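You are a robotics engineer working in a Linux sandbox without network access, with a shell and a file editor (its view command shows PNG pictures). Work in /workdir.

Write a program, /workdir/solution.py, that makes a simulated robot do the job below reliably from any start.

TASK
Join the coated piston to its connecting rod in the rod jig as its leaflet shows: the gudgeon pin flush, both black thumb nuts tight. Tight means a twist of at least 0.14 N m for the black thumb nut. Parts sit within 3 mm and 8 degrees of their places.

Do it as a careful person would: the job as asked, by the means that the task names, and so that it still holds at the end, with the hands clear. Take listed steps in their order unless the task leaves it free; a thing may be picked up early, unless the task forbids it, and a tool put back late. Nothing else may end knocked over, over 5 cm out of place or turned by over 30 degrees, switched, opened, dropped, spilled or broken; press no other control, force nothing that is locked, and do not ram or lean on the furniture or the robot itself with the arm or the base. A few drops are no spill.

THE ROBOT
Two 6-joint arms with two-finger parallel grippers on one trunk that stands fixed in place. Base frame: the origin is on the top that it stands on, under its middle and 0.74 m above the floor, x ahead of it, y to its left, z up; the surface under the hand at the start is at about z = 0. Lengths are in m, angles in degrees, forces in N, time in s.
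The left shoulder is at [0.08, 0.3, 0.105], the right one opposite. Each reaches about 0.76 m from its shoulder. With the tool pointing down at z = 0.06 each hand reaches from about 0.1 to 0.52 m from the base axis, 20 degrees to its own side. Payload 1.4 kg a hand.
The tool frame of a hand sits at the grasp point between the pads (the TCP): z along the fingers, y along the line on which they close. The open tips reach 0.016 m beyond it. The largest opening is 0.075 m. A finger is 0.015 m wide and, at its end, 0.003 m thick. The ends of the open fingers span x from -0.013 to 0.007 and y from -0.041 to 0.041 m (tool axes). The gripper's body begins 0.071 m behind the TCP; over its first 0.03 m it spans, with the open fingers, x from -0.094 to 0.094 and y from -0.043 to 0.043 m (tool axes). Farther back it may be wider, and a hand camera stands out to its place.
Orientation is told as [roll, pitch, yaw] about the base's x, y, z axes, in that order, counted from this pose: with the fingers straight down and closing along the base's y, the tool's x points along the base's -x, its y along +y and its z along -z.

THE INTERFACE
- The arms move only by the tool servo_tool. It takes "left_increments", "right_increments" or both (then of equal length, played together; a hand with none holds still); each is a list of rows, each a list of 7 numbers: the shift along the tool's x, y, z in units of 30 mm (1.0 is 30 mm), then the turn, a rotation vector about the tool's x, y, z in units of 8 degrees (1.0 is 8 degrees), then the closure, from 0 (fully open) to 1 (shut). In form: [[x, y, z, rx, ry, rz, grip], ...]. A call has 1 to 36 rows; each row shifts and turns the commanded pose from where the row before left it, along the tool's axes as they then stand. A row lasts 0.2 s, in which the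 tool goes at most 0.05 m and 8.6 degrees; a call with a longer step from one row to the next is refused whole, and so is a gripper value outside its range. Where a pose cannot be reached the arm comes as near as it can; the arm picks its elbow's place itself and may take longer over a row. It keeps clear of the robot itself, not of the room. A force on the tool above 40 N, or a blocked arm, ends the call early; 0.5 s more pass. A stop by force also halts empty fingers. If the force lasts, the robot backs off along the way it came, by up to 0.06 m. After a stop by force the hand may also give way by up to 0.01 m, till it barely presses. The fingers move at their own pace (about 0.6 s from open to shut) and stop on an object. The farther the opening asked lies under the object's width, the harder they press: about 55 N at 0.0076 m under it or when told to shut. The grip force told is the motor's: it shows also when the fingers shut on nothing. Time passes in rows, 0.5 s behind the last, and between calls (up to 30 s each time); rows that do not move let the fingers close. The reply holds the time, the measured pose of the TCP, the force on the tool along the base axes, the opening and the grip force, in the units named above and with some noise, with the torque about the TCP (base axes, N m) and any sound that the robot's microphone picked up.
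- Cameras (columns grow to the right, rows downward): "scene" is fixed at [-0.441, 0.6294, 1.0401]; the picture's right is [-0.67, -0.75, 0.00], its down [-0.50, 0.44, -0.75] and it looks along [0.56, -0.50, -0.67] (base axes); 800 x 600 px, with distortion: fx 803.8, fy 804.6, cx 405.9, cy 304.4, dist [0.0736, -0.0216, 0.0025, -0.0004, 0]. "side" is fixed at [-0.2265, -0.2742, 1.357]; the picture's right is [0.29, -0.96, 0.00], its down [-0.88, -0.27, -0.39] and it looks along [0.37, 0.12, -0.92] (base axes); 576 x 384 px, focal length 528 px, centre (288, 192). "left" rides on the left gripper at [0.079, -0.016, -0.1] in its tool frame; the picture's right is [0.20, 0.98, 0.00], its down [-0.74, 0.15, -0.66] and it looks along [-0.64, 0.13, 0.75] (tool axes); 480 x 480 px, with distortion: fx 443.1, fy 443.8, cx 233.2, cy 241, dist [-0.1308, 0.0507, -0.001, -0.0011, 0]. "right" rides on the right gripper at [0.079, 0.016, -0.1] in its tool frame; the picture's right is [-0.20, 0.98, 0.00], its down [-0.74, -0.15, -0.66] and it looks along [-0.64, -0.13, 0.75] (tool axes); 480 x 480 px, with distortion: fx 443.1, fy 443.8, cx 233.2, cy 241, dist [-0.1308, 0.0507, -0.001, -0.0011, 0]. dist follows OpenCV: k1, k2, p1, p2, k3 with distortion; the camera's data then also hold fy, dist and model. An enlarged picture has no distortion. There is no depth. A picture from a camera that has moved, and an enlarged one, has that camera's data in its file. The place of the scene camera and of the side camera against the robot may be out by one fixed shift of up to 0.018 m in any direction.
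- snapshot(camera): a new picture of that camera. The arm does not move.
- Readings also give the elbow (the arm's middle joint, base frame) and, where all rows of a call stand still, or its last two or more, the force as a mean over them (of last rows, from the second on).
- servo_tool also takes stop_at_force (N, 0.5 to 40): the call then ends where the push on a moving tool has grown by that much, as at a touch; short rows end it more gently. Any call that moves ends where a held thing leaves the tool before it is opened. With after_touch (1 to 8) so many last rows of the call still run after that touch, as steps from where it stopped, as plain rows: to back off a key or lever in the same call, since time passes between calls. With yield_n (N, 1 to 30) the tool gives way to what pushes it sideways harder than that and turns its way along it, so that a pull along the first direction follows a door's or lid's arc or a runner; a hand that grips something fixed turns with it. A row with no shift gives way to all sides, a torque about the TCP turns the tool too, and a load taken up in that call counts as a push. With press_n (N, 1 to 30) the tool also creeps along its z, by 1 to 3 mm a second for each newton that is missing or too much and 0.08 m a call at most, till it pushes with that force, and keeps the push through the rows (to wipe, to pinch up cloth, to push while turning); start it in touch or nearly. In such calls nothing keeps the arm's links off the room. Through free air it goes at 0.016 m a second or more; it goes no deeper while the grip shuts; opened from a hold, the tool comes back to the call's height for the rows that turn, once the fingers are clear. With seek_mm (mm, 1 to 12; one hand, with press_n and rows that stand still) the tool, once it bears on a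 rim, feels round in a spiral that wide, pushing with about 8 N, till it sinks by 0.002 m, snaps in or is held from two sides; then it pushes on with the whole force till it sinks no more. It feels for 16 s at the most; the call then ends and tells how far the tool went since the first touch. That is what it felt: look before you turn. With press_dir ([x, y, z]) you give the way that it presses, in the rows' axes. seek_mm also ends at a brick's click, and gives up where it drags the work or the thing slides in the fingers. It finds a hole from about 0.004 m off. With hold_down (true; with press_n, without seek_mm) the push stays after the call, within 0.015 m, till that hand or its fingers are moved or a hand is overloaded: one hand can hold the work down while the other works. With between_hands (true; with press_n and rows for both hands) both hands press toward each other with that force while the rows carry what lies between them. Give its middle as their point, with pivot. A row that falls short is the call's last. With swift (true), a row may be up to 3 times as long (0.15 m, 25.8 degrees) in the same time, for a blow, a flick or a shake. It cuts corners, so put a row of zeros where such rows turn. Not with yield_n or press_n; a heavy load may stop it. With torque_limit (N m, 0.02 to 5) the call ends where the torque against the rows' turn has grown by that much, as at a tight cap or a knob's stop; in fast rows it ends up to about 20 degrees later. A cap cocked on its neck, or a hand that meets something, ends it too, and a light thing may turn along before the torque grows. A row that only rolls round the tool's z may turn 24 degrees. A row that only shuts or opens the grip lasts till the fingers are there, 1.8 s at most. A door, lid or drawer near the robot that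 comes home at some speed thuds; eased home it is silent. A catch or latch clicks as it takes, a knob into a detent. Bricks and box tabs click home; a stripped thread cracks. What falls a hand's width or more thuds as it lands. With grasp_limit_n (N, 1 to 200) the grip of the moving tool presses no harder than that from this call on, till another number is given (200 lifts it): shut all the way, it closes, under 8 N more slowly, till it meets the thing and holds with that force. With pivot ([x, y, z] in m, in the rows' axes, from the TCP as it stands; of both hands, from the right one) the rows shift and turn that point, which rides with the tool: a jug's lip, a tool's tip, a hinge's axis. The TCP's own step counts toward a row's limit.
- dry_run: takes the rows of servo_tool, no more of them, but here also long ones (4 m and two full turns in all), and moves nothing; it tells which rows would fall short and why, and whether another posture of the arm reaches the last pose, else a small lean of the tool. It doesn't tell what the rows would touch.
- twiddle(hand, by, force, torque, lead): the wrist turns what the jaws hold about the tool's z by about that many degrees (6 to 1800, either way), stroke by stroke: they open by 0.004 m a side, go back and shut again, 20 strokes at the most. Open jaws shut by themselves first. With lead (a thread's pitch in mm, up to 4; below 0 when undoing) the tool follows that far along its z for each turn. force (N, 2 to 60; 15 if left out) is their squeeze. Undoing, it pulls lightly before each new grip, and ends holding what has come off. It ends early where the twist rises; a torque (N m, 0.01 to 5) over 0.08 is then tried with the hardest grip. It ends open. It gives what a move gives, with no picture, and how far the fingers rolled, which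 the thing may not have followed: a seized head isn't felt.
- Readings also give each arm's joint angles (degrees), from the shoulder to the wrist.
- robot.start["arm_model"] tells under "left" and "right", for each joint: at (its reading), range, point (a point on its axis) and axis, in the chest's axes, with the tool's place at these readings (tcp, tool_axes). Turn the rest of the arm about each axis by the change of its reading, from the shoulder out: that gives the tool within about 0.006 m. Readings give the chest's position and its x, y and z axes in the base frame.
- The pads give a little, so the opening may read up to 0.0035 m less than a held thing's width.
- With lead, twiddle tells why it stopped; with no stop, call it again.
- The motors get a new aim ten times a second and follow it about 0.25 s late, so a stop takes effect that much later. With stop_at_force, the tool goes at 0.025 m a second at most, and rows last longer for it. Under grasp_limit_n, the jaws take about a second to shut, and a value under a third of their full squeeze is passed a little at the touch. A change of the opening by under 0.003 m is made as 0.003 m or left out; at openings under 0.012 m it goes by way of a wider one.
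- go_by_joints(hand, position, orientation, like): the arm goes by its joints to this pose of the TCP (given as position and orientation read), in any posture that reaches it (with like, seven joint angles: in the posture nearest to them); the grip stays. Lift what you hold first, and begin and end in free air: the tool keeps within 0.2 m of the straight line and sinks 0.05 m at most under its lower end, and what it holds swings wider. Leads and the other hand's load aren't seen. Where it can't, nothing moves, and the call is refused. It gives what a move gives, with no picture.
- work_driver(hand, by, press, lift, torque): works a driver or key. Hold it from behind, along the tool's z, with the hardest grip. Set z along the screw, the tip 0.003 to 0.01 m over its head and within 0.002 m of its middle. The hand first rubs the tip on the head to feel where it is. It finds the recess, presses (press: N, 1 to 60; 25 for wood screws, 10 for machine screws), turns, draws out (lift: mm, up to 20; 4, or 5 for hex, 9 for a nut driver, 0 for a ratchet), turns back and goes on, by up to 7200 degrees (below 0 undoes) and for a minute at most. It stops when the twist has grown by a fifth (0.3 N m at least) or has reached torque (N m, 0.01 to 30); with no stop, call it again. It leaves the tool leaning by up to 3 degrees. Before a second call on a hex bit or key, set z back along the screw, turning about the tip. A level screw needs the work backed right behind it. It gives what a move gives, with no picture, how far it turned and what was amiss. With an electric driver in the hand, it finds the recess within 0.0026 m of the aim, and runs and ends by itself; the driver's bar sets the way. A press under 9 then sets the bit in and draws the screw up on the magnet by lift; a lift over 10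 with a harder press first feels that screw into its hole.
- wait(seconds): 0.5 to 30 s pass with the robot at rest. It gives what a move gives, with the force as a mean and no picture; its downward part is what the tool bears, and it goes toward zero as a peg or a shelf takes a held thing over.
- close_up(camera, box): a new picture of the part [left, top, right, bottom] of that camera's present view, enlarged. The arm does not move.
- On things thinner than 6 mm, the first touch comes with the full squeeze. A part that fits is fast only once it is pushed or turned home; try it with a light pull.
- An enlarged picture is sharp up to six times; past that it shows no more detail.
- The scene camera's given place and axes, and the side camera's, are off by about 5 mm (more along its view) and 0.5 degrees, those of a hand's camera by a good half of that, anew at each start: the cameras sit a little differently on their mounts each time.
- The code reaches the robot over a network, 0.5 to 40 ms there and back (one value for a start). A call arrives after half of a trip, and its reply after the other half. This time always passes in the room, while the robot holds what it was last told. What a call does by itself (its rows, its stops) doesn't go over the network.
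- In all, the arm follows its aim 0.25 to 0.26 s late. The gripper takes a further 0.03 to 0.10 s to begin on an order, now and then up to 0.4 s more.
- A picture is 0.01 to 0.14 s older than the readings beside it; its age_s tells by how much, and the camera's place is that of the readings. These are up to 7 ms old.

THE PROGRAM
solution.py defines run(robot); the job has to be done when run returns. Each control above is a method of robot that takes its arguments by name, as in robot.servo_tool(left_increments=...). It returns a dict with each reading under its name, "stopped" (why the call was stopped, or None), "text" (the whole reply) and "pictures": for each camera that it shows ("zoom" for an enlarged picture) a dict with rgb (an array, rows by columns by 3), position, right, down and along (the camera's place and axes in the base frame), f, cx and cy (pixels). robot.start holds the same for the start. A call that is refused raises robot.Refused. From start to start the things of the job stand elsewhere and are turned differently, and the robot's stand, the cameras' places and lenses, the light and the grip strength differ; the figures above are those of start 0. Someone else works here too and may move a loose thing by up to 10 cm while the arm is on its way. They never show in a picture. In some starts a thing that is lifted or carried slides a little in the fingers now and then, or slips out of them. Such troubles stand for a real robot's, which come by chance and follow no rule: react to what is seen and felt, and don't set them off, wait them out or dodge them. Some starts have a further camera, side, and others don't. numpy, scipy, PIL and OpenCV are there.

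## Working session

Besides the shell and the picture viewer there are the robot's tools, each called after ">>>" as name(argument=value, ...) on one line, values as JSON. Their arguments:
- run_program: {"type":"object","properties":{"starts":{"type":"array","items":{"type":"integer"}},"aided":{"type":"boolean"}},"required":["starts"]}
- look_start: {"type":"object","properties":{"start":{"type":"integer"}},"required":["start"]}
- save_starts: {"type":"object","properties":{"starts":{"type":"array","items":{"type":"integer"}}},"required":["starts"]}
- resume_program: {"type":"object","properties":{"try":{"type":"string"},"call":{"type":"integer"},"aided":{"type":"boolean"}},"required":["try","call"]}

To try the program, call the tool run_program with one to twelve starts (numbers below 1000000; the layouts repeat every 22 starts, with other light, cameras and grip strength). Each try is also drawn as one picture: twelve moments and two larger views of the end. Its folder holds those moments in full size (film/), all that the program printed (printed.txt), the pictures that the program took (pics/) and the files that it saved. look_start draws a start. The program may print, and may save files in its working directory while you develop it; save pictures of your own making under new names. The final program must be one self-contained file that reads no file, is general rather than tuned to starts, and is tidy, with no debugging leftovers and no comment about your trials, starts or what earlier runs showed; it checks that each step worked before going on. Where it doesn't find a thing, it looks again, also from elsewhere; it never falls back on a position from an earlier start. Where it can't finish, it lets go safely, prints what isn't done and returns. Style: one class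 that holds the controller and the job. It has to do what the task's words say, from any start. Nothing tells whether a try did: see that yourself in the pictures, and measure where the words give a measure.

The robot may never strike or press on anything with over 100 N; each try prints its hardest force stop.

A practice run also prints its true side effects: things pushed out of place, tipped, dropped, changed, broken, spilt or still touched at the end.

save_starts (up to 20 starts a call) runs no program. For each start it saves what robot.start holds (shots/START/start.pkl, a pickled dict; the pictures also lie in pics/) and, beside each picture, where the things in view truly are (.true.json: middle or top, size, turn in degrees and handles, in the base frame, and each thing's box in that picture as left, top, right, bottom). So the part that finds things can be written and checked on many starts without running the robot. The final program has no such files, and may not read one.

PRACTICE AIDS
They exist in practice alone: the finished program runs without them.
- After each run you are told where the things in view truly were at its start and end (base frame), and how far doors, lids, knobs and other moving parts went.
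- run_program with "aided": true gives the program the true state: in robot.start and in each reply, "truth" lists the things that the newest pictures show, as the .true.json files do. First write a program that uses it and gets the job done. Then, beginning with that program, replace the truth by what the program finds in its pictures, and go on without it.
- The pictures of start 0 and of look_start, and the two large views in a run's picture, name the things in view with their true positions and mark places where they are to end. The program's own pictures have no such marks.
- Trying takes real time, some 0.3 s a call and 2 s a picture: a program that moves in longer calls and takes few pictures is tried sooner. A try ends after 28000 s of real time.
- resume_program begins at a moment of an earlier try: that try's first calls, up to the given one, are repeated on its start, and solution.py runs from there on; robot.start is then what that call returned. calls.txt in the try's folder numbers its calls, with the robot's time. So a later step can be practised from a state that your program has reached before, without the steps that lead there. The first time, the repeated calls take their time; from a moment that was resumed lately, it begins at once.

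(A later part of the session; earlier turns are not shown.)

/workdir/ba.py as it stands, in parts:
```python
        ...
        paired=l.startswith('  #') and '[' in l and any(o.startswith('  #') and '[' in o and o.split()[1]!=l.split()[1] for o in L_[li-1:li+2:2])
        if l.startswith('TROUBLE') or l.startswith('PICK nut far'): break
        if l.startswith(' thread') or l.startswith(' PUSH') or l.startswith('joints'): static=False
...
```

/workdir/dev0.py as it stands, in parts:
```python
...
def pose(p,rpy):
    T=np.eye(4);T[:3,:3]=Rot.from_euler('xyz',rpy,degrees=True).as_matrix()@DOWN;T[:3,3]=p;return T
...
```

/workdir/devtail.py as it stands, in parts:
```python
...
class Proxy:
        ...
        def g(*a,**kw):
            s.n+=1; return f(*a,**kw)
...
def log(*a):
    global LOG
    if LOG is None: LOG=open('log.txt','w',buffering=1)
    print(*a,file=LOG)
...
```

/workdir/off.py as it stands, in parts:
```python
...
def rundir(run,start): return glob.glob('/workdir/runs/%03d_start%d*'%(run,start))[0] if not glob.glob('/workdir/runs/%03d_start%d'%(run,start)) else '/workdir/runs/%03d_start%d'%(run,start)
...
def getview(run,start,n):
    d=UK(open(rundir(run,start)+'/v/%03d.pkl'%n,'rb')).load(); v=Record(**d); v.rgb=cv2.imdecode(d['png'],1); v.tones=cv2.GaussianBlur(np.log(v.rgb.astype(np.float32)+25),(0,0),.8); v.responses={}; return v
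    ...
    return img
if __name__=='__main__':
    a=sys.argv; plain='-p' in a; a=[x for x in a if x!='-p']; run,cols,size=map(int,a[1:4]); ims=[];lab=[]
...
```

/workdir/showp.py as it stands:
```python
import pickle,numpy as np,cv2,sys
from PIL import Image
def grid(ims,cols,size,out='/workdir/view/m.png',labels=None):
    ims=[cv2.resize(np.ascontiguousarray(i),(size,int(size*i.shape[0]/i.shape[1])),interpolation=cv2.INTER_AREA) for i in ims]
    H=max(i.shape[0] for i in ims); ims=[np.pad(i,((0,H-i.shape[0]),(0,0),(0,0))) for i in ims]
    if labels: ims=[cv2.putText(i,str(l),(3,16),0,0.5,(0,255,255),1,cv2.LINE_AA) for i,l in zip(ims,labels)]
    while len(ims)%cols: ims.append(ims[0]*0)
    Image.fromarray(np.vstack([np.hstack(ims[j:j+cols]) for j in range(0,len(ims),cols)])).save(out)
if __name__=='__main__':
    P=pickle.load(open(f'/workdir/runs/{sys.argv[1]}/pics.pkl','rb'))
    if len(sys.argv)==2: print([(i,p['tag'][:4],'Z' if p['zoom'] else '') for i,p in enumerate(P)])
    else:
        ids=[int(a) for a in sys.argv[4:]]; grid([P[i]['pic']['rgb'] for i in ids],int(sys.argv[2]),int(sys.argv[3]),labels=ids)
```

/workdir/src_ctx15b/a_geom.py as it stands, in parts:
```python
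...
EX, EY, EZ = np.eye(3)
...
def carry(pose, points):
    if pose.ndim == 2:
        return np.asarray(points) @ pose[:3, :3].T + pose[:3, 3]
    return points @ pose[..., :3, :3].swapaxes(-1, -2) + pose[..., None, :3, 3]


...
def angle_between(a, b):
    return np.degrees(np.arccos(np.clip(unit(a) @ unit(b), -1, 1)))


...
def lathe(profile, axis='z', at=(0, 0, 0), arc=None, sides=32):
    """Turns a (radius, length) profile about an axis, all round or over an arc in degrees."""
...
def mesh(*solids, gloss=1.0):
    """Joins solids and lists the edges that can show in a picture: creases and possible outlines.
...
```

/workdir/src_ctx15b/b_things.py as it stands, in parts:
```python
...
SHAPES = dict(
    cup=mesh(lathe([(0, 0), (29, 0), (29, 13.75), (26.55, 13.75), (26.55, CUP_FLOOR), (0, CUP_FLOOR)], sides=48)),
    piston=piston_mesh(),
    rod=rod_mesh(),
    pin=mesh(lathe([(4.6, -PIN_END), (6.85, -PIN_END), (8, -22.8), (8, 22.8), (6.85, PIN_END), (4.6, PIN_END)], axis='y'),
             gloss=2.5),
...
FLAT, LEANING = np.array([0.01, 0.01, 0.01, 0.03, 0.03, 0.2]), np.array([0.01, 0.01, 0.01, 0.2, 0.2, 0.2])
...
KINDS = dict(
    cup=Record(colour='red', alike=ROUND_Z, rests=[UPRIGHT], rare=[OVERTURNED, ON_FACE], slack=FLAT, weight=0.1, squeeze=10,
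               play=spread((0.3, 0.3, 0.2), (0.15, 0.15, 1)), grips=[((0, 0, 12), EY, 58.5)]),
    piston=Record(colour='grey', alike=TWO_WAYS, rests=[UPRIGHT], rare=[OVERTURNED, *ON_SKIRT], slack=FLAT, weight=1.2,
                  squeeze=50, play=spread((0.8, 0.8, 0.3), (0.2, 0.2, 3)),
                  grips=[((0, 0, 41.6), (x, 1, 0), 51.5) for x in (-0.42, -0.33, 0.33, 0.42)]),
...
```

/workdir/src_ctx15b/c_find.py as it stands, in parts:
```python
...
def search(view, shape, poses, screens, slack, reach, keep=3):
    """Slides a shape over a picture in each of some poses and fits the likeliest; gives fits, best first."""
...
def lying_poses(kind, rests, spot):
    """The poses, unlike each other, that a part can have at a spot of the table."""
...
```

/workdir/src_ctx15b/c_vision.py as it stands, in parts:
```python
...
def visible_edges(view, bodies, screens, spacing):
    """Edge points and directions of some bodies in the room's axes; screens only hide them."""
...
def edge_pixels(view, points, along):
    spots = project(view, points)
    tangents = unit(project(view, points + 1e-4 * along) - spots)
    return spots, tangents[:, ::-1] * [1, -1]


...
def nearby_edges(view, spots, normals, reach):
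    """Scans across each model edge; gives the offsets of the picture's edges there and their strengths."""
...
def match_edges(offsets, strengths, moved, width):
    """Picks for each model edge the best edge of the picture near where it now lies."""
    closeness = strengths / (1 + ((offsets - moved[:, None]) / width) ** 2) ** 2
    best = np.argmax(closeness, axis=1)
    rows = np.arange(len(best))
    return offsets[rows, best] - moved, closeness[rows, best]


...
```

```bash
cd /workdir && grep -n "ident pin\|PICK pin\|TROUBLE\|STEP\|ASIDE" runs/043_start1048/log.txt | cut -c1-190; sed -n 1,297p src/f_move.py | grep -n "def \|cloud" ; grep -n "def cloud" -A12 src/*.py; grep -n "def body_points" -A6 src/*.py; grep -n "ROOMS\|BERTH =\|PICK_GAP =\|BACK_OFF =" src/b_*.py src/f_move.py
```

```text
5:  ident pin True 0.5 #8 score 0.61 shown 1.00 colour 0.60 around 0.07 [ 284.2  -166.24   10.51]
14:ASIDE of ['spool']
82:STEP cup True t 352.8 
141:STEP piston True t 463.3 
258:STEP rod True t 694.3 
265:PICK pin RELAY right 13.2 at [ 284.94 -168.65    8.14] tilts [19, 19] tcp [ 0.   24.52 10.61] z [ 0.   -0.34 -0.94] x [ 0.    0.94 -0.34] way None cpu 327
274:TROUBLE the hand was held up on its way to the pin
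276:  ident pin True 0.5 #170 score 0.61 shown 1.00 colour 0.52 around 0.01 [ 282.24 -156.37    6.97]
280:PICK pin RELAY right 16.1 at [ 282.45 -157.9    10.5 ] tilts [21, 8] tcp [ -0.   -20.77  10.34] z [ 0.    0.26 -0.97] x [-0.   -0.97 -0.26] way None cpu 470
289:TROUBLE the hand was held up on its way to the pin
291:  ident pin False 0.5 #175 score 0.58 shown 0.87 colour 0.53 around 0.02 [ 280.99 -160.22   10.  ]
293:  ident pin True 0.45 #177 score 0.52 shown 1.00 colour 0.60 around 0.03 [ 282.4  -160.85   12.22]
297:PICK pin RELAY right 14.1 at [ 282.39 -160.88    8.38] tilts [21, 50] tcp [ 1.75 21.66  9.9 ] z [-0.16 -0.34 -0.93] x [-0.06  0.94 -0.34] way None cpu 576
306:TROUBLE the hand was held up on its way to the pin
308:  ident pin True 0.5 #182 score 0.59 shown 1.00 colour 0.60 around 0.01 [ 283.03 -160.48   11.79]
312:PICK pin RELAY right 11.9 at [ 283.38 -160.34    8.15] tilts [19, 19] tcp [ 0.   21.66 10.05] z [ 0.   -0.34 -0.94] x [ 0.    0.94 -0.34] way None cpu 681
321:TROUBLE the hand was held up on its way to the pin
323:  ident pin True 0.5 #187 score 0.57 shown 1.00 colour 0.54 around 0.02 [ 282.25 -159.4    10.42]
327:PICK pin RELAY right 9.6 at [ 282.25 -158.89    8.01] tilts [20, 20] tcp [ 0.   21.66 10.05] z [ 0.   -0.34 -0.94] x [ 0.    0.94 -0.34] way None cpu 796
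336:TROUBLE the hand was held up on its way to the pin
338:  ident pin True 0.5 #192 score 0.59 shown 1.00 colour 0.53 around 0.04 [ 281.13 -159.15   11.57]
342:PICK pin RELAY right 9.5 at [ 280.56 -158.41    8.48] tilts [21, 21] tcp [ 0.   21.66 10.05] z [ 0.   -0.34 -0.94] x [ 0.    0.94 -0.34] way None cpu 911
351:TROUBLE the hand was held up on its way to the pin
353:  ident pin True 0.5 #197 score 0.56 shown 1.00 colour 0.52 around 0.01 [ 282.89 -159.71   13.42]
356:PICK pin gudgeon pin right 15.7 at [ 282.37 -160.99   16.98] tilts [45, 35] tcp [ -0.   -26.19   7.33] z [ 0.    0.57 -0.82] x [-0.   -0.82 -0.57] way [-0. -1. -0.] cpu 963
442:TROUBLE the gudgeon pin did not go home
448:TROUBLE in regroup 7, in empty_hands
459:  ident pin False 0.5 #246 score 0.37 shown 0.99 colour 0.65 around 0.00 [ 287.94 -175.54    3.43]
460:  ident pin False 0.5 #247 score 0.36 shown 0.98 colour 0.72 around 0.00 [ 287.98 -175.73    4.11]
462:  ident pin True 0.45 #249 score 0.58 shown 1.00 colour 0.58 around 0.00 [ 290.06 -175.33    5.95]
465:PICK pin gudgeon pin right 11.7 at [ 288.48 -174.96    8.36] tilts [19, 29] tcp [-6.85 15.5  11.86] z [ 0.5   0.   -0.87] x [ 0. -1. -0.] way [0. 1. 0.] cpu 1032
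552:TROUBLE the gudgeon pin did not go home
553:STEP gudgeon pin False t 1697.9 
10:    def __init__(self, robot):
33:    def note(self, reply):
42:    def joints(self, hand):
45:    def offsets(self, hand):
49:    def margin(self, hand, joints):
52:    def tool(self, hand):
55:    def anchor(self, hand):
67:    def rows(self, hand, start, aims):
73:    def play(self, hand, aims, **options):
91:    def sag(self, hand, joints):
99:    def glide(self, hand, path, free=True, push=0, **options):
116:    def glide_afresh(self, hand, path):
121:    def pulse(self, hand, wanted):
135:    def error(self, hand, goal, point, tolerance):
139:    def scales(self, tolerance):
142:    def settle(self, hand, goal, point, tolerance, free=True, tries=20):
162:    def advance(self, hand, goal, point, tolerance, free, way, force):
164:        def left():
174:    def straight(self, hand, goal, length):
181:    def shift(self, hand, goal, length=4 * MM, free=True, push=0):
186:    def set_grip(self, hand, opening, **options):
194:    def bodies(self, hand):
198:    def trunk(self):
202:    def things(self, *without):
207:    def obstacles(self, hand, limit=0.03, without=(), others=None):
216:    def clearance(self, hand, joints, obstacles, opening, close=False):
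242:    def route(self, hand, goal, margin):
249:        def clear(joints):
278:    def travel(self, hand, goal):
287:    def viewpoints(self, hand, point, distances, elevations, count=1500, others=None):
src/b_models.py:47:def cloud(shape, spacing):
src/b_models.py-48-    if spacing not in shape.clouds:
src/b_models.py-49-        shape.clouds[spacing] = surface_points(shape, spacing)
src/b_models.py-50-    return shape.clouds[spacing]
src/b_models.py-51-
src/b_models.py-52-
src/b_models.py-53-def body_points(bodies, spacing):
src/b_models.py-54-    """Surface points of (mesh, pose) bodies; large meshes get them farther apart."""
src/b_models.py-55-    return np.concatenate([carry(pose, cloud(shape, max(spacing, min(shape.radius / 50, 12 * MM))))
src/b_models.py-56-                           for shape, pose in bodies])
src/b_models.py-57-
src/b_models.py-58-
src/b_models.py-59-def distance_field(points, limit, margin=0.0):
src/b_models.py:53:def body_points(bodies, spacing):
src/b_models.py-54-    """Surface points of (mesh, pose) bodies; large meshes get them farther apart."""
src/b_models.py-55-    return np.concatenate([carry(pose, cloud(shape, max(spacing, min(shape.radius / 50, 12 * MM))))
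src/b_models.py-56-                           for shape, pose in bodies])
src/b_models.py-57-
src/b_models.py-58-
src/b_models.py-59-def distance_field(points, limit, margin=0.0):
src/b_arm.py:31:ROOMS = np.array([2, 1.2, 0.7]) * MM
src/b_arm.py:32:SHYNESS, BERTH = 16 * MM, 5 * MM
```

```bash
cd /workdir && sed -n 1,297p src/f_move.py
```

```text
# ---------------------------------------------------------------- the job

class Trouble(Exception):
    """A step did not work."""


class PistonJob:
    def __init__(self, robot):
        self.robot, self.mishaps = robot, (Trouble, robot.Refused, ValueError)
        self.rng = np.random.default_rng(0)
        self.doubt = np.zeros((0, 0))
        self.arms = {hand: Record(slot=self.allot(ARM_DOUBT), errors=np.zeros(21), base=ARM_BASE[hand], command=None,
                                  grip=0.0, load=None, hold=None, misses=0, failures=[], sag=np.zeros(6), sides=np.zeros(6),
                                  breaks=np.array([BREAKS, BREAKS]))
                     for hand in HANDS}
        self.jig, *self.parts = (Record(slot=self.allot([0] * 6), kind=kind, shape=shape, pose=None, place=None)
                                 for kind, shape in [('jig', JIG)] + [(kind, SHAPES[kind]) for kind in PARTS])
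        self.jig.place = np.eye(4)
        for thing in [self.jig, *self.parts]:
            thing.biases = {hand: Record(slot=self.allot([1] * 6), value=np.zeros(6), sight=EZ, count=1) for hand in HANDS}
        self.placed = {'jig': self.jig}
        self.room, self.wood, self.lenses, self.hunches, self.tray_shown = {}, {}, {}, [], 0
        self.errand = None
        self.note(robot.start)
        for hand, arm in self.arms.items():
            arm.sighted = arm.read
            arm.given_mount = arm.mount = self.find_mount(hand)

    # ------------------------------------------------------------ readings and rows

    def note(self, reply):
        self.readings = reply
        for hand, arm in self.arms.items():
            arm.read = read_joints(reply, hand)
            arm.opening = reply[hand + '_grip_width']
            if arm.load:
                arm.load.pose = self.tool(hand) @ arm.hold
        return reply

    def joints(self, hand):
        return self.arms[hand].read + self.offsets(hand)

    def offsets(self, hand):
        arm = self.arms[hand]
        return arm.errors[OFFSETS] + arm.errors[PLAY] - BACKLASH * arm.sides

    def margin(self, hand, joints):
        return joint_margin(joints - self.offsets(hand))

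    def tool(self, hand):
        return forward(self.arms[hand].base, self.joints(hand))

    def anchor(self, hand):
        """Makes sure that the commanded pose, from which rows count, is known."""
        arm = self.arms[hand]
        if arm.command is None:
            aim = np.clip(arm.read + self.sag(hand, self.joints(hand)), JOINT_LOW, JOINT_HIGH)
            tool = forward(ARM_BASE[hand], aim)
            orientation = Rotation.from_matrix(tool[:3, :3] @ DOWN).as_euler('xyz', degrees=True)
            with suppress(self.robot.Refused):
                self.note(self.robot.go_by_joints(hand=hand, position=tool[:3, 3].tolist(), orientation=orientation.tolist(),
                                                  like=list(self.readings[hand + '_joint angles'])))
            arm.command = aim

    def rows(self, hand, start, aims):
        tools = forward(ARM_BASE[hand], np.array([start, *aims]))
        steps = inverse(tools[:-1]) @ tools[1:]
        return [[*(step[:3, 3] / 0.03).tolist(), *(rotation_vector(step) / DEG / 8).tolist(), self.arms[hand].grip]
                for step in steps]

    def play(self, hand, aims, **options):
        """Sends the arm through joint aims, given as readings; tells whether it ran them all."""
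        arm = self.arms[hand]
        self.anchor(hand)
        path = [arm.command]
        for aim in np.clip(aims, JOINT_LOW, JOINT_HIGH):
            step = np.abs(self.rows(hand, path[-1], [aim])[0][:6])
            count = int(max(np.linalg.norm(step[:3]) / 1.5, np.linalg.norm(step[3:]))) + 1
            path += list(np.linspace(path[-1], aim, count + 1)[1:])
        for first in range(1, len(path), 36):
            aims = path[first:first + 36]
            reply = self.note(self.robot.servo_tool(**{hand + '_increments': self.rows(hand, arm.command, aims)}, **options))
            arm.command = aims[-1]
            if reply['stopped'] or any('out of reach' in key for key in reply):
                arm.command = None
                return False
        return True

    def sag(self, hand, joints):
        """How much an arm's aims have to lie beyond where it is to rest: what its load needs and what has been learnt."""
        arm = self.arms[hand]
        if not arm.load:
            return arm.sag
        middle = carry(forward(arm.base, joints) @ arm.hold, arm.load.shape.middle)
        return arm.sag + KINDS[arm.load.kind].weight * joint_effects(arm.base, joints, middle)[2] / STIFFNESS

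    def glide(self, hand, path, free=True, push=0, **options):
        """Follows a row of joint angles, leading each joint by its friction and a push; in free air it learns their sag."""
        arm, aims = self.arms[hand], []
        last = self.joints(hand)
        for joints in path:
            moving = np.abs(joints - last) > 0.08 * DEG
            arm.sides, last = np.where(moving, np.sign(joints - last), arm.sides), np.where(moving, joints, last)
            trailing = np.abs(path[-1] - last) > 0.08 * DEG
            rest = joints - self.offsets(hand) + self.sag(hand, joints)
            aims.append(rest + push + arm.sides * np.where(moving | trailing, LAG, PRELOAD))
        goal = path[-1] - self.offsets(hand)
        if not self.play(hand, [*aims, aims[-1], aims[-1], rest + arm.sides * PRELOAD], **options):
            return False
        learning = 0.4 * moving * (free | (BREAKS == 0) & (len(path) == 1) & ~np.any(push))
        arm.sag = np.clip(arm.sag + learning * np.clip(goal - arm.read, -DEG, DEG), -MOST_SAG, MOST_SAG)
        return True

    def glide_afresh(self, hand, path):
        """Glides from a newly set command, so that the small errors of many rows don't add up."""
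        self.arms[hand].command = None
        return self.glide(hand, path)

    def pulse(self, hand, wanted):
        """Breaks some joints loose for one small step, and learns from it how large a pulse that takes."""
        arm = self.arms[hand]
        self.anchor(hand)
        before, sign, which = arm.read, np.sign(wanted), ((wanted < 0).astype(int), np.arange(6))
        rest = np.where(BREAKS, before + self.sag(hand, self.joints(hand)), arm.command)
        excess = wanted / PULSE_GAIN / np.hypot(1, PULSE_GROWTH * wanted)
        done = self.play(hand, [rest + sign * arm.breaks[which] + excess, rest + wanted / 2])
        moved = sign * (arm.read - before)
        least = np.where(moved < 0.04 * DEG, 0.1, -0.15) * BREAKS
        change = np.clip(0.5 * (np.abs(wanted) - moved) / PULSE_GAIN, least, 0.3 * BREAKS)
        arm.breaks[which] = np.clip(arm.breaks[which] + change * np.abs(sign), 0, 2.5 * BREAKS)
        return done

    def error(self, hand, goal, point, tolerance):
        """How far a point of the tool is from where a pose has it, in tolerances along and about the jig's axes."""
        return self.scales(tolerance) @ gap_at(point, self.tool(hand), goal)

    def scales(self, tolerance):
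        return block_diag(*[self.jig.pose[:3, :3].T] * 2) / tolerance[:, None]

    def settle(self, hand, goal, point, tolerance, free=True, tries=20):
        """Brings the tool to a pose by pulses; tells whether it got there. It gives up where longer steps fall short."""
        arm, held_up = self.arms[hand], 0
        learnt = arm.breaks.copy(), arm.sag
        for _ in range(tries):
            gap, start = self.error(hand, goal, point, tolerance), self.joints(hand)
            if np.linalg.norm(gap) < 1 or held_up > 2 * free:
                break
            wanted = steadiest_move(self.scales(tolerance) @ joint_effects(arm.base, start, point), gap)
            if np.abs(wanted).max() > DEG or np.abs(wanted[BREAKS == 0]).max() > 0.15 * DEG:
                wanted *= np.abs(wanted) > BREAKS / 3
                held_up += 3 * (not self.glide(hand, [start + wanted], free))
                held_up += np.abs(start + wanted - self.joints(hand)).max() > 0.8 * DEG
            else:
                held_up += 3 * (not self.pulse(hand, wanted * (BREAKS > 0)))
        there = np.linalg.norm(self.error(hand, goal, point, tolerance)) < 1
        if not there and (held_up > 2 or not free):
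            arm.breaks, arm.sag = learnt
        return there

    def advance(self, hand, goal, point, tolerance, free, way, force):
        """Takes a short step along a way, with a force added if it sticks; tells whether the tool came on."""
        def left():
            return gap_at(point, self.tool(hand), goal)[:3] @ way

        enough = max(1.2 * MM, left() - MM)
        self.settle(hand, goal, point, tolerance, free, 16 if free else 8)
        if left() > enough and force:
            push = force * way @ joint_effects(self.arms[hand].base, self.joints(hand), point)[:3] / STIFFNESS
            self.shift(hand, goal, 8 * MM, False, push)
        return left() < enough

    def straight(self, hand, goal, length):
        """Tool poses on the straight line to a goal, about a length apart."""
        start = self.tool(hand)
        twist = pose_twist(inverse(start) @ goal)
        count = int(np.linalg.norm(twist * FINE_WEIGHTS) / length) + 1
        return np.array([start @ twist_pose(twist * k / count) for k in range(1, count + 1)])

    def shift(self, hand, goal, length=4 * MM, free=True, push=0):
        """Glides on a straight line to a pose of the tool, about a length a row."""
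        path = backward(self.arms[hand].base, self.straight(hand, goal, length))
        return (self.margin(hand, path) > -3).all() and self.glide(hand, path, free, push)

    def set_grip(self, hand, opening, **options):
        arm = self.arms[hand]
        self.anchor(hand)
        arm.grip = float(np.clip(1 - opening / WIDEST, 0, 1))
        self.play(hand, [arm.command] * 3, **options)

    # ------------------------------------------------------------ keeping clear

    def bodies(self, hand):
        arm = self.arms[hand]
        return arm_bodies(hand, arm.base, self.joints(hand), arm.opening)

    def trunk(self):
        shift = np.mean([arm.errors[SHIFT] for arm in self.arms.values()], axis=0)
        return [(MAST, frame(shift))] + [(BASE_PLATE, arm.base) for arm in self.arms.values()]

    def things(self, *without):
        """The jig and the parts, as far as they have been found, as bodies."""
        return [(thing.shape, thing.pose) for thing in [self.jig, *self.parts]
                if thing.pose is not None and not any(thing is other for other in without)]

    def obstacles(self, hand, limit=0.03, without=(), others=None):
        """The distance field of what a hand keeps from; others stand for the other arm. The robot shies from itself."""
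        mast, *plates = self.trunk()
        things = [*self.room.values(), *plates, *self.things(self.arms[hand].load, *without)]
        robot = [mast, *(self.bodies(OTHER[hand]) if others is None else others)]
        fields = (distance_field(body_points(things, 2 * MM), limit),
                  distance_field(body_points(robot, 10 * MM), limit, SHYNESS))
        return lambda points, caution: np.minimum(*(field(points, caution) for field in fields))

    def clearance(self, hand, joints, obstacles, opening, close=False):
        """For each set of joint angles, how far the arm keeps from obstacles, the table and itself.

        Close to the work, the load is left out, the fingertips may come nearer to the table, and the room counts the
        less the farther it is from them."""
        arm = self.arms[hand]
        frames = link_frames(arm.base, np.nan_to_num(joints))
        bodies = hand_bodies(np.eye(4), opening) + [(CAMERA_BODY[hand], np.eye(4))]
        links = np.concatenate([carry(frames[k], points) for k, points in LINK_POINTS.items()], axis=1)
        if close:
            fine, coarse = body_points(bodies[:2], 3 * MM), body_points(bodies[:2], 4.5 * MM)
            groups = [(fine[fine[:, 2] > -8 * MM], 1), (coarse[coarse[:, 2] < -8 * MM], 1.6),
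                      (body_points(bodies[2:], 8 * MM), 2.5)]
        else:
            bodies += [(arm.load.shape, arm.hold)] if arm.load else []
            groups = [(body_points(bodies, 14 * MM), 1)]
        room = [np.linalg.norm(frames[4][:, :2, 3] - arm.base[:2, 3], axis=1) - 0.07]
        groups = [(carry(frames[-1], points), caution) for points, caution in groups]
        for points, caution in groups + [(links, 1 + 4 * close)]:
            room += [obstacles(points, caution).min(1), (points[..., 2].min(1) + close * 1.7 * MM) / caution]
        for link, length, radius in ((0, 0.14, 0.06), (1, 0.29, 0.055)):
            local = carry(inverse(frames[link]) @ frames[-1], body_points(bodies, 0.03))
            local[..., 2] -= np.clip(local[..., 2], 0, length)
            room.append(np.linalg.norm(local, axis=2).min(1) - radius)
        return np.min(room, axis=0)

    def route(self, hand, goal, margin):
        """A clear way through the air to some joint angles, as joint angles in short steps, or None."""
        start, opening, obstacles = self.joints(hand), self.arms[hand].opening, self.obstacles(hand)
        ends = np.array([start, goal])
        room = self.clearance(hand, ends, obstacles, opening)
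        tight = room - 0.2 * np.abs(room) - MM

        def clear(joints):
            away = np.abs((joints[:, None] - ends) * LEVERS).sum(2)
            needed = np.minimum((tight + 0.1 * away).min(1), margin)
            return (self.clearance(hand, joints, obstacles, opening) >= needed)

        nodes, refused = ends, []
        for spread in (0, 8, 15, 25, 40):
            shares = self.rng.choice([0, 0, 0.25, 0.5, 0.75, 1, 1], (4 * spread, 1))
            lifts = self.rng.uniform(0, 1, (4 * spread, 6)) * [0, -1.5, -1, 1, 0, 0]
            new = start + shares * (goal - start) + spread * DEG * (lifts + self.rng.normal(0, 0.5, lifts.shape))
            new = new[self.margin(hand, new) > 2]
            nodes = np.r_[nodes, new[clear(new)]] if len(new) else nodes
            lengths = np.linalg.norm((nodes[:, None] - nodes) * LEVERS, axis=2) + 0.01
            for _ in range(60):
                for a, b in refused:
                    lengths[a, b] = lengths[b, a] = 0
                before = dijkstra(lengths, indices=1, return_predecessors=True)[1]
                if before[0] < 0:
                    break
                legs, a = {}, 0
                while a != 1:
                    legs[a, before[a]] = joint_steps(nodes[a], nodes[before[a]], 0.02)
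                    a = before[a]
                blocked = [leg for leg, steps in legs.items() if not clear(steps).all()]
                if not blocked:
                    return np.concatenate([joint_steps(nodes[a], nodes[b], 0.06) for a, b in legs])
                refused += blocked
        return None

    def travel(self, hand, goal):
        if np.abs(goal - self.joints(hand)).max() < 1.5 * DEG:
            return True
        for margin in (0.025, 0.025, 0.015, 0.008):
            path = self.route(hand, goal, margin)
            if path is not None and self.glide_afresh(hand, path):
                return True
        return False

    def viewpoints(self, hand, point, distances, elevations, count=1500, others=None):
        """Joint angles from which the hand's camera has a point in clear view, above the fingers."""
        arm = self.arms[hand]
        angles = np.c_[self.rng.uniform(-180, 180, count), 90 - self.rng.uniform(*elevations, count),
                       self.rng.uniform(-180, 180, count)]
        cameras = np.tile(np.eye(4), (count, 1, 1))
        cameras[:, :3, :3] = Rotation.from_euler('ZYZ', angles, degrees=True).as_matrix() @ DOWN
        cameras[:, :3, 3] = point - cameras[:, :3, 2] * self.rng.uniform(*distances, (count, 1))
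        joints = backward(arm.base, cameras @ turned(EX, -11) @ inverse(arm.mount))
        joints = joints[self.margin(hand, joints) > 5]
        return joints[self.clearance(hand, joints, self.obstacles(hand, others=others), arm.opening) > 0.025]
```

```bash
cd /workdir && sed -n '240,275p;356,458p' runs/043_start1048/log.txt | grep -v "settle\|grip" | cut -c1-170
```

```text
  #154 r [-0.16  0.42  8.10 | 0.65  0.48  0.23]  jig 71/546 1.2 cup 71/59 1.0 pis 63/228 2.0 rod 50/228 1.0
  bearings #155 r True  jig 63/498 2.6 
 watcher True az -164 el 59 d 307
  #156 l [-0.02  0.44  8.24 | 0.66  0.50  0.20]  jig 73/444 0.1 rod 65/520 0.1
  #157 r [ 0.10  0.25  8.19 | 0.50  0.50  0.15]  jig 65/561 0.7 cup 67/56 2.0 pis 57/229 1.5 rod 57/372 1.3
 thread piston 3.3
  #158 l [-0.29 -0.02  4.80 | 0.52  0.28 -0.42]  jig 73/468 0.4 rod 65/518 0.1
  #159 r [-0.24 -0.15  4.82 | 0.55  0.31 -0.96]  jig 67/586 0.4 cup 69/60 0.5 pis 56/229 0.4 rod 56/344 0.3
  #160 l [ 0.43  0.26  0.35 | 0.82  0.28 -1.01]  jig 71/469 0.3 rod 64/507 0.1
  #161 r [ 0.72 -0.01  0.38 | 0.74  0.31 -1.60]  jig 67/601 0.1 cup 65/59 1.1 pis 61/234 1.2 rod 57/327 0.1
 through
  #162 l [ 1.32 -1.27  0.39 | 0.25  0.00 -0.79]  jig 64/224 1.2 rod 66/372 3.4
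  #163 r [ 1.17 -0.12  0.26 |-0.05  0.18 -1.60]  jig 66/652 0.1 cup 68/58 0.5 pis 58/239 1.1 rod 60/375 1.5
  #164 l [ 0.94  0.13  0.27 | 0.23  0.32 -1.55]  jig 64/225 0.1 rod 66/359 0.2
  #165 r [ 0.94 -0.12  0.29 |-0.04  0.33 -1.72]  jig 66/654 0.0 cup 65/52 0.8 pis 59/241 0.6 rod 61/379 0.2
STEP rod True t 694.3 
     cup         [ 0.18  0.02  0.03 | 0.02  0.04 -0.14]
     piston      [-0.38  0.49 -0.24 | 0.00 -0.13  1.70]
     rod         [ 0.56  0.41  0.06 |-0.04  0.20 -0.02]
CHECKPOINT rod call 488 t 694.3 cpu 182
 open_up pin right 12.9 room 2.0 22s
 open_up pin right 8.5 room 2.0 4s
PICK pin RELAY right 13.2 at [ 284.94 -168.65    8.14] tilts [19, 19] tcp [ 0.   24.52 10.61] z [ 0.   -0.34 -0.94] x [ 0.    0.94 -0.34] way None cpu 327
  #166 r   jig 53/336 1.3 pin 66/204 12.7
  #167 r   jig 67/316 1.1 pin 74/228 3.9
  #168 r   jig 64/267 1.2 pin 76/225 1.7
TROUBLE the hand was held up on its way to the pin
REGROUP gudgeon pin
PICK pin gudgeon pin right 15.7 at [ 282.37 -160.99   16.98] tilts [45, 35] tcp [ -0.   -26.19   7.33] z [ 0.    0.57 -0.82] x [-0.   -0.82 -0.57] way [-0. -1. -0.] cpu 9
  #198 r [-85.54 -93.99 -23.01 | 3.13 -0.47 126.73]  jig 59/593 2.7 pin 71/213 2.1
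  #199 r [-84.33 -92.57 -23.84 | 3.68 -0.93 126.57]  jig 62/483 1.1 pin 73/224 0.9
  #200 r [-84.31 -92.66 -23.93 | 3.90 -1.36 126.57]  jig 60/465 1.2 pin 77/226 1.0
  #201 r [-45.42 -63.60 20.17 |15.51 30.61 -51.86]  jig 57/907 1.1 pin 76/186 4.4
  #202 r [ 0.57 -64.01 -0.75 |-0.24  0.19 -0.35]  jig 65/695 1.2 pin 78/183 0.4
  bearings #203 l True  jig 62/484 1.5 
 watcher True az 170 el 38 d 284
  #204 r [ 0.84 -63.79 -0.96 |-0.20  0.06  0.12]  jig 65/703 0.1 cup 64/33 1.2 pis 60/145 1.3 !rod 40/62 0.4 pin 76/181 0.1
  #205 l [ 1.04 -65.03 -0.44 |-0.09  0.31  0.26]  jig 70/272 2.4 cup 67/47 2.8 pis 58/155 2.1 pin 70/164 3.5
  #206 r [-0.26 -55.76 -0.52 | 0.16 -0.39  0.35]  jig 66/775 0.4 cup 68/47 0.3 pis 62/135 0.6 rod 43/66 0.5 pin 78/179 0.1
  #207 l [-0.23 -56.03 -0.42 | 0.18 -0.38  0.37]  jig 69/331 0.8 cup 69/54 0.5 pis 57/159 0.9 pin 73/160 1.2
  bearings #208 l True  jig 68/606 1.9 
 watcher True az 177 el 10 d 232
  #209 r [-0.22 -55.87 -0.33 | 0.12 -0.43  0.42]  jig 67/778 0.1 cup 59/39 0.3 pis 63/142 0.4 !rod 41/66 0.7 pin 79/178 0.0
  #210 l [-0.05 -55.56 -0.66 | 0.01 -0.66  0.30]  jig 62/427 0.8 cup 69/47 1.8 pis 69/172 1.7 pin 69/163 3.9
 thread piston 48.20000000000001
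  #211 r [ 0.54 -51.07 -0.32 | 0.13 -0.86  0.52]  jig 67/815 0.2 cup 64/50 0.3 pis 64/150 0.2 rod 42/67 0.3 pin 78/182 0.3
  #212 l [ 0.60 -51.15 -0.26 | 0.14 -0.97  0.48]  jig 64/459 0.4 cup 66/48 0.3 pis 70/171 0.5 pin 68/161 0.9
  #213 r [-0.13 -49.94 -0.19 | 0.10 -0.72  0.31]  jig 67/834 0.2 cup 65/53 0.4 pis 60/139 0.1 !rod 40/69 0.5 pin 79/178 0.0
  #214 l [-0.14 -49.86 -0.30 | 0.04 -0.75  0.31]  jig 63/458 0.3 cup 64/46 0.8 pis 68/167 0.2 pin 65/167 1.5
  #215 r [ 0.05 -44.68  0.09 | 0.19 -0.71  0.30]  jig 67/841 0.6 cup 68/59 0.3 pis 59/147 0.1 !rod 39/70 0.4 pin 77/180 1.0
  #216 l [ 0.05 -44.96 -0.21 |-0.10 -0.77  0.32]  jig 62/475 0.5 cup 72/61 0.9 pis 69/170 0.4 pin 74/75 11.4
 through
  SHOVE [ 0.42 -0.02 -0.1  -0.47  1.57 -0.01] left [ 0.09 -0.92 -0.02 | 0.02  0.05 -0.10] F [1.9, 0.3, -2.9]
  #217 r [ 0.03 -39.37 -0.21 |-0.06 -0.10  1.28]  jig 68/842 0.9 cup 61/75 0.4 pis 56/148 0.8 rod 52/70 0.7 pin 80/172 0.2
  #218 l [ 0.04 -39.30 -0.25 |-0.08 -0.10  1.30]  jig 70/498 0.4 cup 69/46 0.2 pis 67/177 0.3 pin 73/62 2.1
  SHOVE [ 0.41 -0.02 -0.1  -0.51  1.56 -0.  ] left [-0.53 -1.39  0.32 |-0.28  0.28 -0.19] F [-0.7, 0.5, -2.2]
  #219 r [ 0.27 -33.71 -0.21 | 0.25 -0.36  0.47]  jig 68/827 0.5 cup 66/90 0.1 pis 59/164 0.3 rod 56/69 1.6 pin 78/168 0.2
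  #220 l [ 0.26 -33.70 -0.28 | 0.19 -0.36  0.38]  jig 71/550 0.5 cup 68/46 0.3 pis 67/185 0.1 pin 71/50 3.3
  #221 r [ 0.29 -31.81 -0.33 | 0.11 -0.09  0.49]  jig 68/795 1.1 cup 61/106 0.1 pis 60/174 0.6 rod 59/74 1.1 pin 79/169 0.2
  #222 l [ 0.27 -31.90 -0.32 | 0.08 -0.09  0.35]  jig 71/563 0.1 cup 69/45 0.5 pis 66/188 0.3 pin 71/45 1.4
  #223 r [ 0.69 -31.40 -0.91 | 0.53  0.50  0.41]  jig 68/803 0.8 cup 64/100 0.3 pis 59/181 0.5 rod 69/72 2.0 pin 79/167 0.3
  #224 l [ 0.68 -31.77 -0.69 | 0.66  0.50  0.21]  jig 66/563 0.1 cup 60/38 2.2 pis 68/180 0.8 pin 73/46 0.6
  SHOVE [ 0.42 -0.02 -0.12 -0.58  1.55 -0.  ] left [-0.74  3.75  0.34 | 0.69  0.38  0.24] F [-0.9, -1.4, -1.1]
  #225 r [ 0.23 -34.78 -0.44 |-0.48 -0.03 -0.92]  jig 68/821 0.2 cup 62/83 0.8 pis 56/159 1.4 rod 71/82 1.3 pin 79/167 0.2
  #226 l [ 0.23 -34.10 -0.52 |-0.37 -0.08 -0.96]  jig 71/524 0.4 cup 64/47 1.6 pis 68/172 1.1 pin 73/50 1.8
  SHOVE [ 0.83 -0.04 -0.23 -1.13  3.11 -0.  ] left [-0.21  0.63  0.47 | 0.06  0.18  0.11] F [1.3, -0.3, -2.0]
  #227 r [ 0.48 -31.05 -0.62 |-0.04 -0.28  0.13]  jig 69/818 0.3 cup 63/102 0.4 pis 60/180 1.1 rod 74/76 0.7 pin 79/176 0.2
  #228 l [ 0.44 -31.74 -0.52 |-0.13 -0.26 -0.13]  jig 71/559 0.1 cup 57/31 1.0 pis 67/187 1.2 pin 71/45 0.8
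  SHOVE [ 0.83 -0.05 -0.23 -1.16  3.1  -0.  ] left [-0.20  3.65  0.31 | 0.23  0.20  0.20] F [0.6, -1.6, -0.5]
  #229 r [ 0.63 -34.15 -0.41 |-0.20 -0.35 -0.05]  jig 69/815 0.4 cup 68/83 0.2 pis 57/183 0.7 rod 71/74 0.8 pin 79/169 0.2
  #230 l [ 0.68 -33.93 -0.60 |-0.40 -0.32 -0.29]  jig 68/533 0.2 cup 62/45 0.3 pis 67/180 0.8 pin 71/51 1.3
  SHOVE [ 1.25 -0.07 -0.34 -1.68  4.66  0.  ] left [ 1.06  1.50  0.64 | 0.30  0.17 -0.03] F [1.1, -1.1, -2.1]
  #231 r [ 0.18 -31.66 -0.33 |-0.33 -0.25 -0.54]  jig 70/810 0.3 cup 62/108 0.7 pis 54/188 1.0 rod 73/79 1.4 pin 79/169 0.1
  #232 l [ 0.14 -31.70 -0.49 |-0.53 -0.20 -0.42]  jig 70/569 0.1 cup 65/49 0.3 pis 66/179 0.5 pin 69/47 1.4
  SHOVE [ 1.24 -0.07 -0.35 -1.75  4.65 -0.01] left [-0.07  3.59  0.26 | 0.71 -0.06  0.33] F [1.1, -0.5, -0.1]
  #233 r [ 0.29 -33.32 -0.91 | 0.09  0.71 -0.72]  jig 68/805 1.2 cup 61/92 0.6 pis 58/183 0.7 rod 73/73 1.0 pin 80/168 0.2
  #234 l [ 0.28 -33.51 -0.61 | 0.37  0.70 -0.67]  jig 70/550 0.5 cup 67/47 0.3 pis 66/173 1.0 pin 75/49 1.1
  #235 r [ 0.42 -31.54 -1.35 |-0.42  0.00  1.01]  jig 69/812 0.2 cup 62/94 0.2 pis 57/188 0.6 rod 70/73 0.6 pin 78/168 0.6
  #236 l [ 0.44 -31.90 -0.99 |-0.16  0.06  0.66]  jig 68/561 0.2 cup 61/39 1.6 pis 68/181 0.6 pin 73/46 1.3
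  SHOVE [ 1.66 -0.09 -0.47 -2.34  6.21  0.01] left [-0.44  3.98  0.43 | 0.72 -0.01  0.51] F [0.3, -3.0, -2.3]
  #237 r [ 0.92 -32.09 -0.79 | 0.41  0.23 -0.73]  jig 68/807 0.5 cup 62/86 0.3 pis 56/191 0.7 rod 72/72 1.0 pin 77/169 0.3
  #238 l [ 0.95 -31.90 -0.83 | 0.43  0.22 -0.51]  jig 70/558 0.3 cup 65/46 0.6 pis 67/181 0.5 pin 71/46 0.2
  #239 r [ 0.85 -31.36 -1.29 | 0.06 -0.01 -0.42]  jig 68/797 0.6 cup 65/89 0.3 pis 53/183 0.8 rod 73/72 0.5 pin 77/167 0.4
  #240 l [ 0.89 -31.93 -0.92 | 0.32 -0.02 -0.43]  jig 70/563 0.0 cup 64/48 0.3 pis 68/175 0.5 pin 72/46 0.5
  SHOVE [ 2.08 -0.12 -0.61 -3.03  7.77 -0.02] left [-0.65  3.70  0.47 | 0.43  0.07  0.37] F [-1.4, -1.6, -1.6]
  #241 r [ 0.17 -34.16 -0.52 |-0.57  0.40  0.13]  jig 69/820 0.2 cup 60/87 1.1 pis 53/172 1.8 rod 75/76 0.7 pin 80/168 0.1
  #242 l [ 0.20 -32.96 -0.87 |-0.59  0.36 -0.06]  jig 70/544 0.2 cup 68/67 3.9 pis 69/190 1.5 pin 72/49 0.9
TROUBLE the gudgeon pin did not go home
REGROUP gudgeon pin
  #243 r [-41.71 -66.54 17.29 |14.04 29.72 -50.66]  jig 57/927 1.8 pin 75/183 0.3
  #244 r [-42.97 -67.28 -24.17 |13.64 27.96 -50.40]  jig 58/527 2.7 !pin* 31/114 28.4
TROUBLE in regroup 7, in empty_hands
    self.lay_down(hand)
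    ~~~~~~~~~~~~~^^^^^^
  File "solution.py", line 2073, in lay_down
    return self.put_down(hand, poses[np.argmax(ratings)])
           ~~~~~~~~~~~~~^^^^^^^^^^^^^^^^^^^^^^^^^^^^^^^^^
  File "solution.py", line 2060, in put_down
    raise Trouble('the %s did not stay where it was put' % part.kind)
<run_path>.Trouble: the pin did not stay where it was put

REGROUP gudgeon pin
```

```bash
cd /workdir && cat > t133.py <<'E'
# usual vs rare turns on first-look / ident views
from off import *
import re
def distinct(v,sh,pose,screens):
    P,A=visible_edges(v,[(sh,pose)],screens,1.5)
    if len(P)<5: return 0
    S,N=edge_pixels(v,P,A); o,st=nearby_edges(v,S,N,3); g,w=match_edges(o,st,np.zeros(len(S)),2.5)
    hit=np.round((S+g[:,None]*N)/3).astype(int); best={}
    for h,x in zip(map(tuple,hit),w): best[h]=max(best.get(h,0),x)
    return sum(best.values()), len(P)
def test(run,st,n,kind,mid=None):
    v=getview(run,st,n); sh=SHAPES[kind]
    if mid is None:
        T=[v.pose@d[4] for d in v.drawn if d[0]==kind][-1]; mid=carry(T,sh.middle)
    scr=[b for b in v.things if not(b[0] is sh and np.linalg.norm(carry(b[1],sh.middle)-mid)<.015)]
    out=[]
    for rest in (KINDS[kind].rests+KINDS[kind].rare)[:3]:
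        r=search(v,sh,lying_poses(kind,[rest],mid),scr,LEANING,.012,2)[0]
        d,c=distinct(v,sh,r.pose,scr)
        out.append('%.2f/%3d m%4.0f d%4.0f low%5.1f'%(r.score,r.count,r.score*r.count*(1-.28/max(r.score,.3)),d,carry(r.pose,sh.points)[:,2].min()*1e3))
    print(run,st,n,kind,'el %.0f'%(90-angle_between(v.pose[:3,3]-mid,EZ)),' | '.join(out),flush=True)
if __name__=='__main__':
  for n in (389,390,391,392): test(43,1045,n,'nut',np.array([.4176,-.0655,.01]))
  for st in (1045,1048,21,43,65,42):
    L=open(rundir(43,st)+'/log.txt').read().split('\n')
    for i,l in enumerate(L):
        m=re.match(r'  ident (nut) True \S+ #(\d+).*\[(.*)\]',l)
        if m: test(43,st,int(m[2]),m[1],np.array([float(x) for x in m[3].split()])*[1e-3,1e-3,0]+[0,0,.01])
        if l.startswith('PICK nut'): test(43,st,int(re.search(r'#(\d+)',L[i+2])[1]),'nut')
E
python t133.py
```

```text
43 1045 389 nut el 71 0.60/241 m  77 d 286 low-10.5 | 0.60/232 m  73 d 272 low -3.1 | 0.23/193 m   3 d  73 low -2.3
43 1045 390 nut el 50 0.57/198 m  58 d 207 low -6.6 | 0.70/184 m  76 d 238 low  0.5 | 0.37/186 m  17 d 135 low -1.3
43 1045 391 nut el 43 0.57/184 m  54 d 196 low -6.0 | 0.70/192 m  81 d 239 low  1.3 | 0.40/180 m  21 d 135 low -2.5
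43 1045 392 nut el 38 0.57/175 m  52 d 191 low -5.5 | 0.67/192 m  74 d 213 low  2.2 | 0.42/106 m  15 d  84 low  4.4
43 1045 14 nut el 47 0.69/215 m  88 d 332 low  0.2 | 0.39/222 m  25 d 204 low  8.2 | 0.36/217 m  18 d 166 low  4.5
43 1045 18 nut el 34 0.77/202 m  98 d 293 low -0.1 | 0.47/216 m  41 d 187 low  8.3 | 0.32/222 m   8 d 134 low  3.9
43 1045 380 nut el 46 0.71/193 m  82 d 260 low -1.4 | 0.39/198 m  22 d 147 low  6.4 | 0.41/194 m  26 d 142 low  1.4
43 1045 389 nut el 71 0.59/240 m  75 d 293 low-10.5 | 0.60/234 m  75 d 275 low -3.0 | 0.23/155 m   2 d  72 low -8.2
43 1045 390 nut el 51 0.57/193 m  56 d 208 low -6.6 | 0.69/186 m  77 d 242 low  0.5 | 0.38/187 m  19 d 138 low -1.3
43 1048 9 nut el 27 0.77/158 m  78 d 181 low -2.4 | 0.44/181 m  30 d 117 low  6.3 | 0.37/144 m  14 d  66 low  2.2
43 1048 12 nut el 60 0.76/231 m 112 d 392 low -0.9 | 0.42/223 m  32 d 221 low  6.4 | 0.32/230 m   9 d 154 low  0.7
43 21 7 nut el 26 0.71/189 m  82 d 205 low -1.2 | 0.41/208 m  27 d 118 low  6.4 | 0.40/172 m  21 d  85 low -0.7
43 21 12 nut el 33 0.76/190 m  91 d 268 low -2.0 | 0.45/216 m  38 d 182 low  6.0 | 0.35/215 m  15 d 137 low -4.7
43 21 385 nut el 55 0.69/202 m  82 d 240 low -0.2 | 0.44/196 m  31 d 163 low  7.1 | 0.39/189 m  21 d 147 low  1.5
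43 21 435 nut el 50 0.77/199 m  97 d 276 low  1.1 | 0.40/193 m  23 d 149 low  8.9 | 0.37/198 m  18 d 134 low  4.1
43 43 16 nut el 33 0.73/185 m  84 d 256 low -2.2 | 0.44/208 m  33 d 162 low  6.2 | 0.31/208 m   7 d 117 low -3.8
43 43 34 nut el 75 0.80/259 m 134 d 389 low -0.5 | 0.38/237 m  24 d 178 low -3.5 | 0.29/203 m   4 d  80 low  3.5
43 43 406 nut el 50 0.73/196 m  88 d 268 low  0.3 | 0.41/196 m  26 d 157 low  7.6 | 0.40/203 m  24 d 141 low  3.1
43 43 456 nut el 48 0.80/201 m 104 d 285 low  1.1 | 0.41/191 m  25 d 155 low  8.9 | 0.39/197 m  21 d 130 low  5.0
43 65 16 nut el 32 0.78/187 m  94 d 267 low -1.3 | 0.48/204 m  40 d 172 low  7.7 | 0.34/135 m   8 d  92 low -1.1
43 65 32 nut el 76 0.71/229 m  98 d 376 low -0.9 | 0.46/222 m  40 d 234 low  5.4 | 0.23/193 m   3 d  86 low -5.3
43 65 481 nut el 56 0.68/209 m  83 d 234 low -0.2 | 0.42/196 m  27 d 158 low  7.2 | 0.35/190 m  13 d 127 low  1.6
43 65 533 nut el 49 0.77/197 m  96 d 272 low  0.6 | 0.41/193 m  24 d 151 low  8.1 | 0.36/168 m  14 d  78 low -2.5
43 42 33 nut el 68 0.73/224 m 101 d 321 low -4.3 | 0.43/224 m  34 d 192 low  3.2 | 0.29/174 m   3 d  72 low  0.4
43 42 40 nut el 43 0.75/210 m  99 d 360 low  0.9 | 0.43/217 m  33 d 214 low  8.5 | 0.43/219 m  34 d 202 low  1.9
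43 42 380 nut el 52 0.70/203 m  85 d 249 low -0.7 | 0.39/199 m  22 d 156 low  6.4 | 0.37/195 m  18 d 141 low  3.1
43 42 434 nut el 79 0.75/218 m 102 d 301 low  0.4 | 0.43/198 m  29 d 156 low -2.6 | 0.31/164 m   5 d  78 low -1.8
43 42 440 nut el 51 0.73/202 m  92 d 256 low  1.2 | 0.41/194 m  26 d 156 low  8.5 | 0.39/197 m  21 d 132 low  5.2
```

```bash
cd /workdir && cat > t134.py <<'E'
from t133 import *
for name,prof in (('lower chamfer',[(2.8, 0), (5.05, 0), (5.05, 8.65), (9.1, 8.65), (9.95, 9.7), (9.95, 18.55), (9.1, 19.6), (2.8, 19.6)]),
   ('both',[(2.8, 0), (4.2,0),(5.05, .8), (5.05, 8.65), (9.1, 8.65), (9.95, 9.7), (9.95, 18.55), (9.1, 19.6), (2.8, 19.6)])):
  print(name); old=SHAPES['nut']
  import t133
  def test2(run,st,n,mid=None):
    v=getview(run,st,n); sh=mesh(lathe(prof))
    if mid is None: T=[v.pose@d[4] for d in v.drawn if d[0]=='nut'][-1]; mid=carry(T,sh.middle)
    scr=[b for b in v.things if not(b[0] is old and np.linalg.norm(carry(b[1],sh.middle)-mid)<.015)]
    out=[]
    for rest in (KINDS['nut'].rests+KINDS['nut'].rare)[:2]:
        r=search(v,sh,lying_poses('nut',[rest],mid),scr,LEANING,.012,2)[0]
        out.append('%.2f/%3d m%4.0f low%5.1f'%(r.score,r.count,r.score*r.count*(1-.28/max(r.score,.3)),carry(r.pose,sh.points)[:,2].min()*1e3))
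    print(run,st,n,' | '.join(out),flush=True)
  for n in (389,390,391,392): test2(43,1045,n,np.array([.4176,-.0655,.01]))
  for st,n in ((1045,380),(21,385),(21,435),(43,406),(43,456),(65,481),(42,380),(42,440)): test2(43,st,n)
E
python t134.py; python off.py -p 43 2 600 1045:391,393
```

```text
lower chamfer
43 1045 389 0.59/238 m  75 low -8.7 | 0.52/315 m  74 low -2.2
43 1045 390 0.53/195 m  48 low -4.6 | 0.53/228 m  57 low  2.6
43 1045 391 0.49/200 m  43 low -4.3 | 0.52/234 m  56 low  2.9
43 1045 392 0.48/198 m  40 low -3.8 | 0.53/228 m  58 low  3.3
43 1045 380 0.62/207 m  70 low -1.2 | 0.44/241 m  38 low  8.2
43 21 385 0.61/206 m  67 low  1.1 | 0.39/245 m  27 low  9.7
43 21 435 0.71/198 m  84 low  1.3 | 0.44/237 m  39 low  9.9
43 43 406 0.67/203 m  78 low  0.5 | 0.41/242 m  31 low  9.7
43 43 456 0.71/205 m  88 low  1.4 | 0.46/245 m  43 low  9.9
43 65 481 0.62/208 m  71 low  0.2 | 0.39/241 m  26 low  9.4
43 42 380 0.66/204 m  77 low -0.5 | 0.39/251 m  27 low  8.3
43 42 440 0.68/199 m  79 low  1.4 | 0.42/240 m  34 low 10.7
both
43 1045 389 0.60/243 m  77 low -8.8 | 0.50/353 m  77 low -2.3
43 1045 390 0.53/194 m  48 low -5.0 | 0.59/260 m  80 low  1.6
43 1045 391 0.50/200 m  44 low -3.8 | 0.58/253 m  75 low  2.3
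43 1045 392 0.47/200 m  38 low -3.8 | 0.58/241 m  71 low  3.1
43 1045 380 0.61/211 m  70 low  0.1 | 0.38/264 m  27 low  7.5
43 21 385 0.64/206 m  73 low  1.2 | 0.34/282 m  18 low  8.9
43 21 435 0.71/199 m  86 low  2.1 | 0.43/264 m  41 low 10.0
43 43 406 0.66/204 m  77 low  1.5 | 0.34/279 m  17 low  9.0
43 43 456 0.70/202 m  85 low  2.1 | 0.41/266 m  34 low  9.8
43 65 481 0.66/206 m  78 low  1.2 | 0.34/289 m  17 low  9.1
43 42 380 0.67/205 m  79 low  0.5 | 0.36/287 m  22 low  8.3
43 42 440 0.69/200 m  83 low  2.5 | 0.39/266 m  28 low 10.4
```

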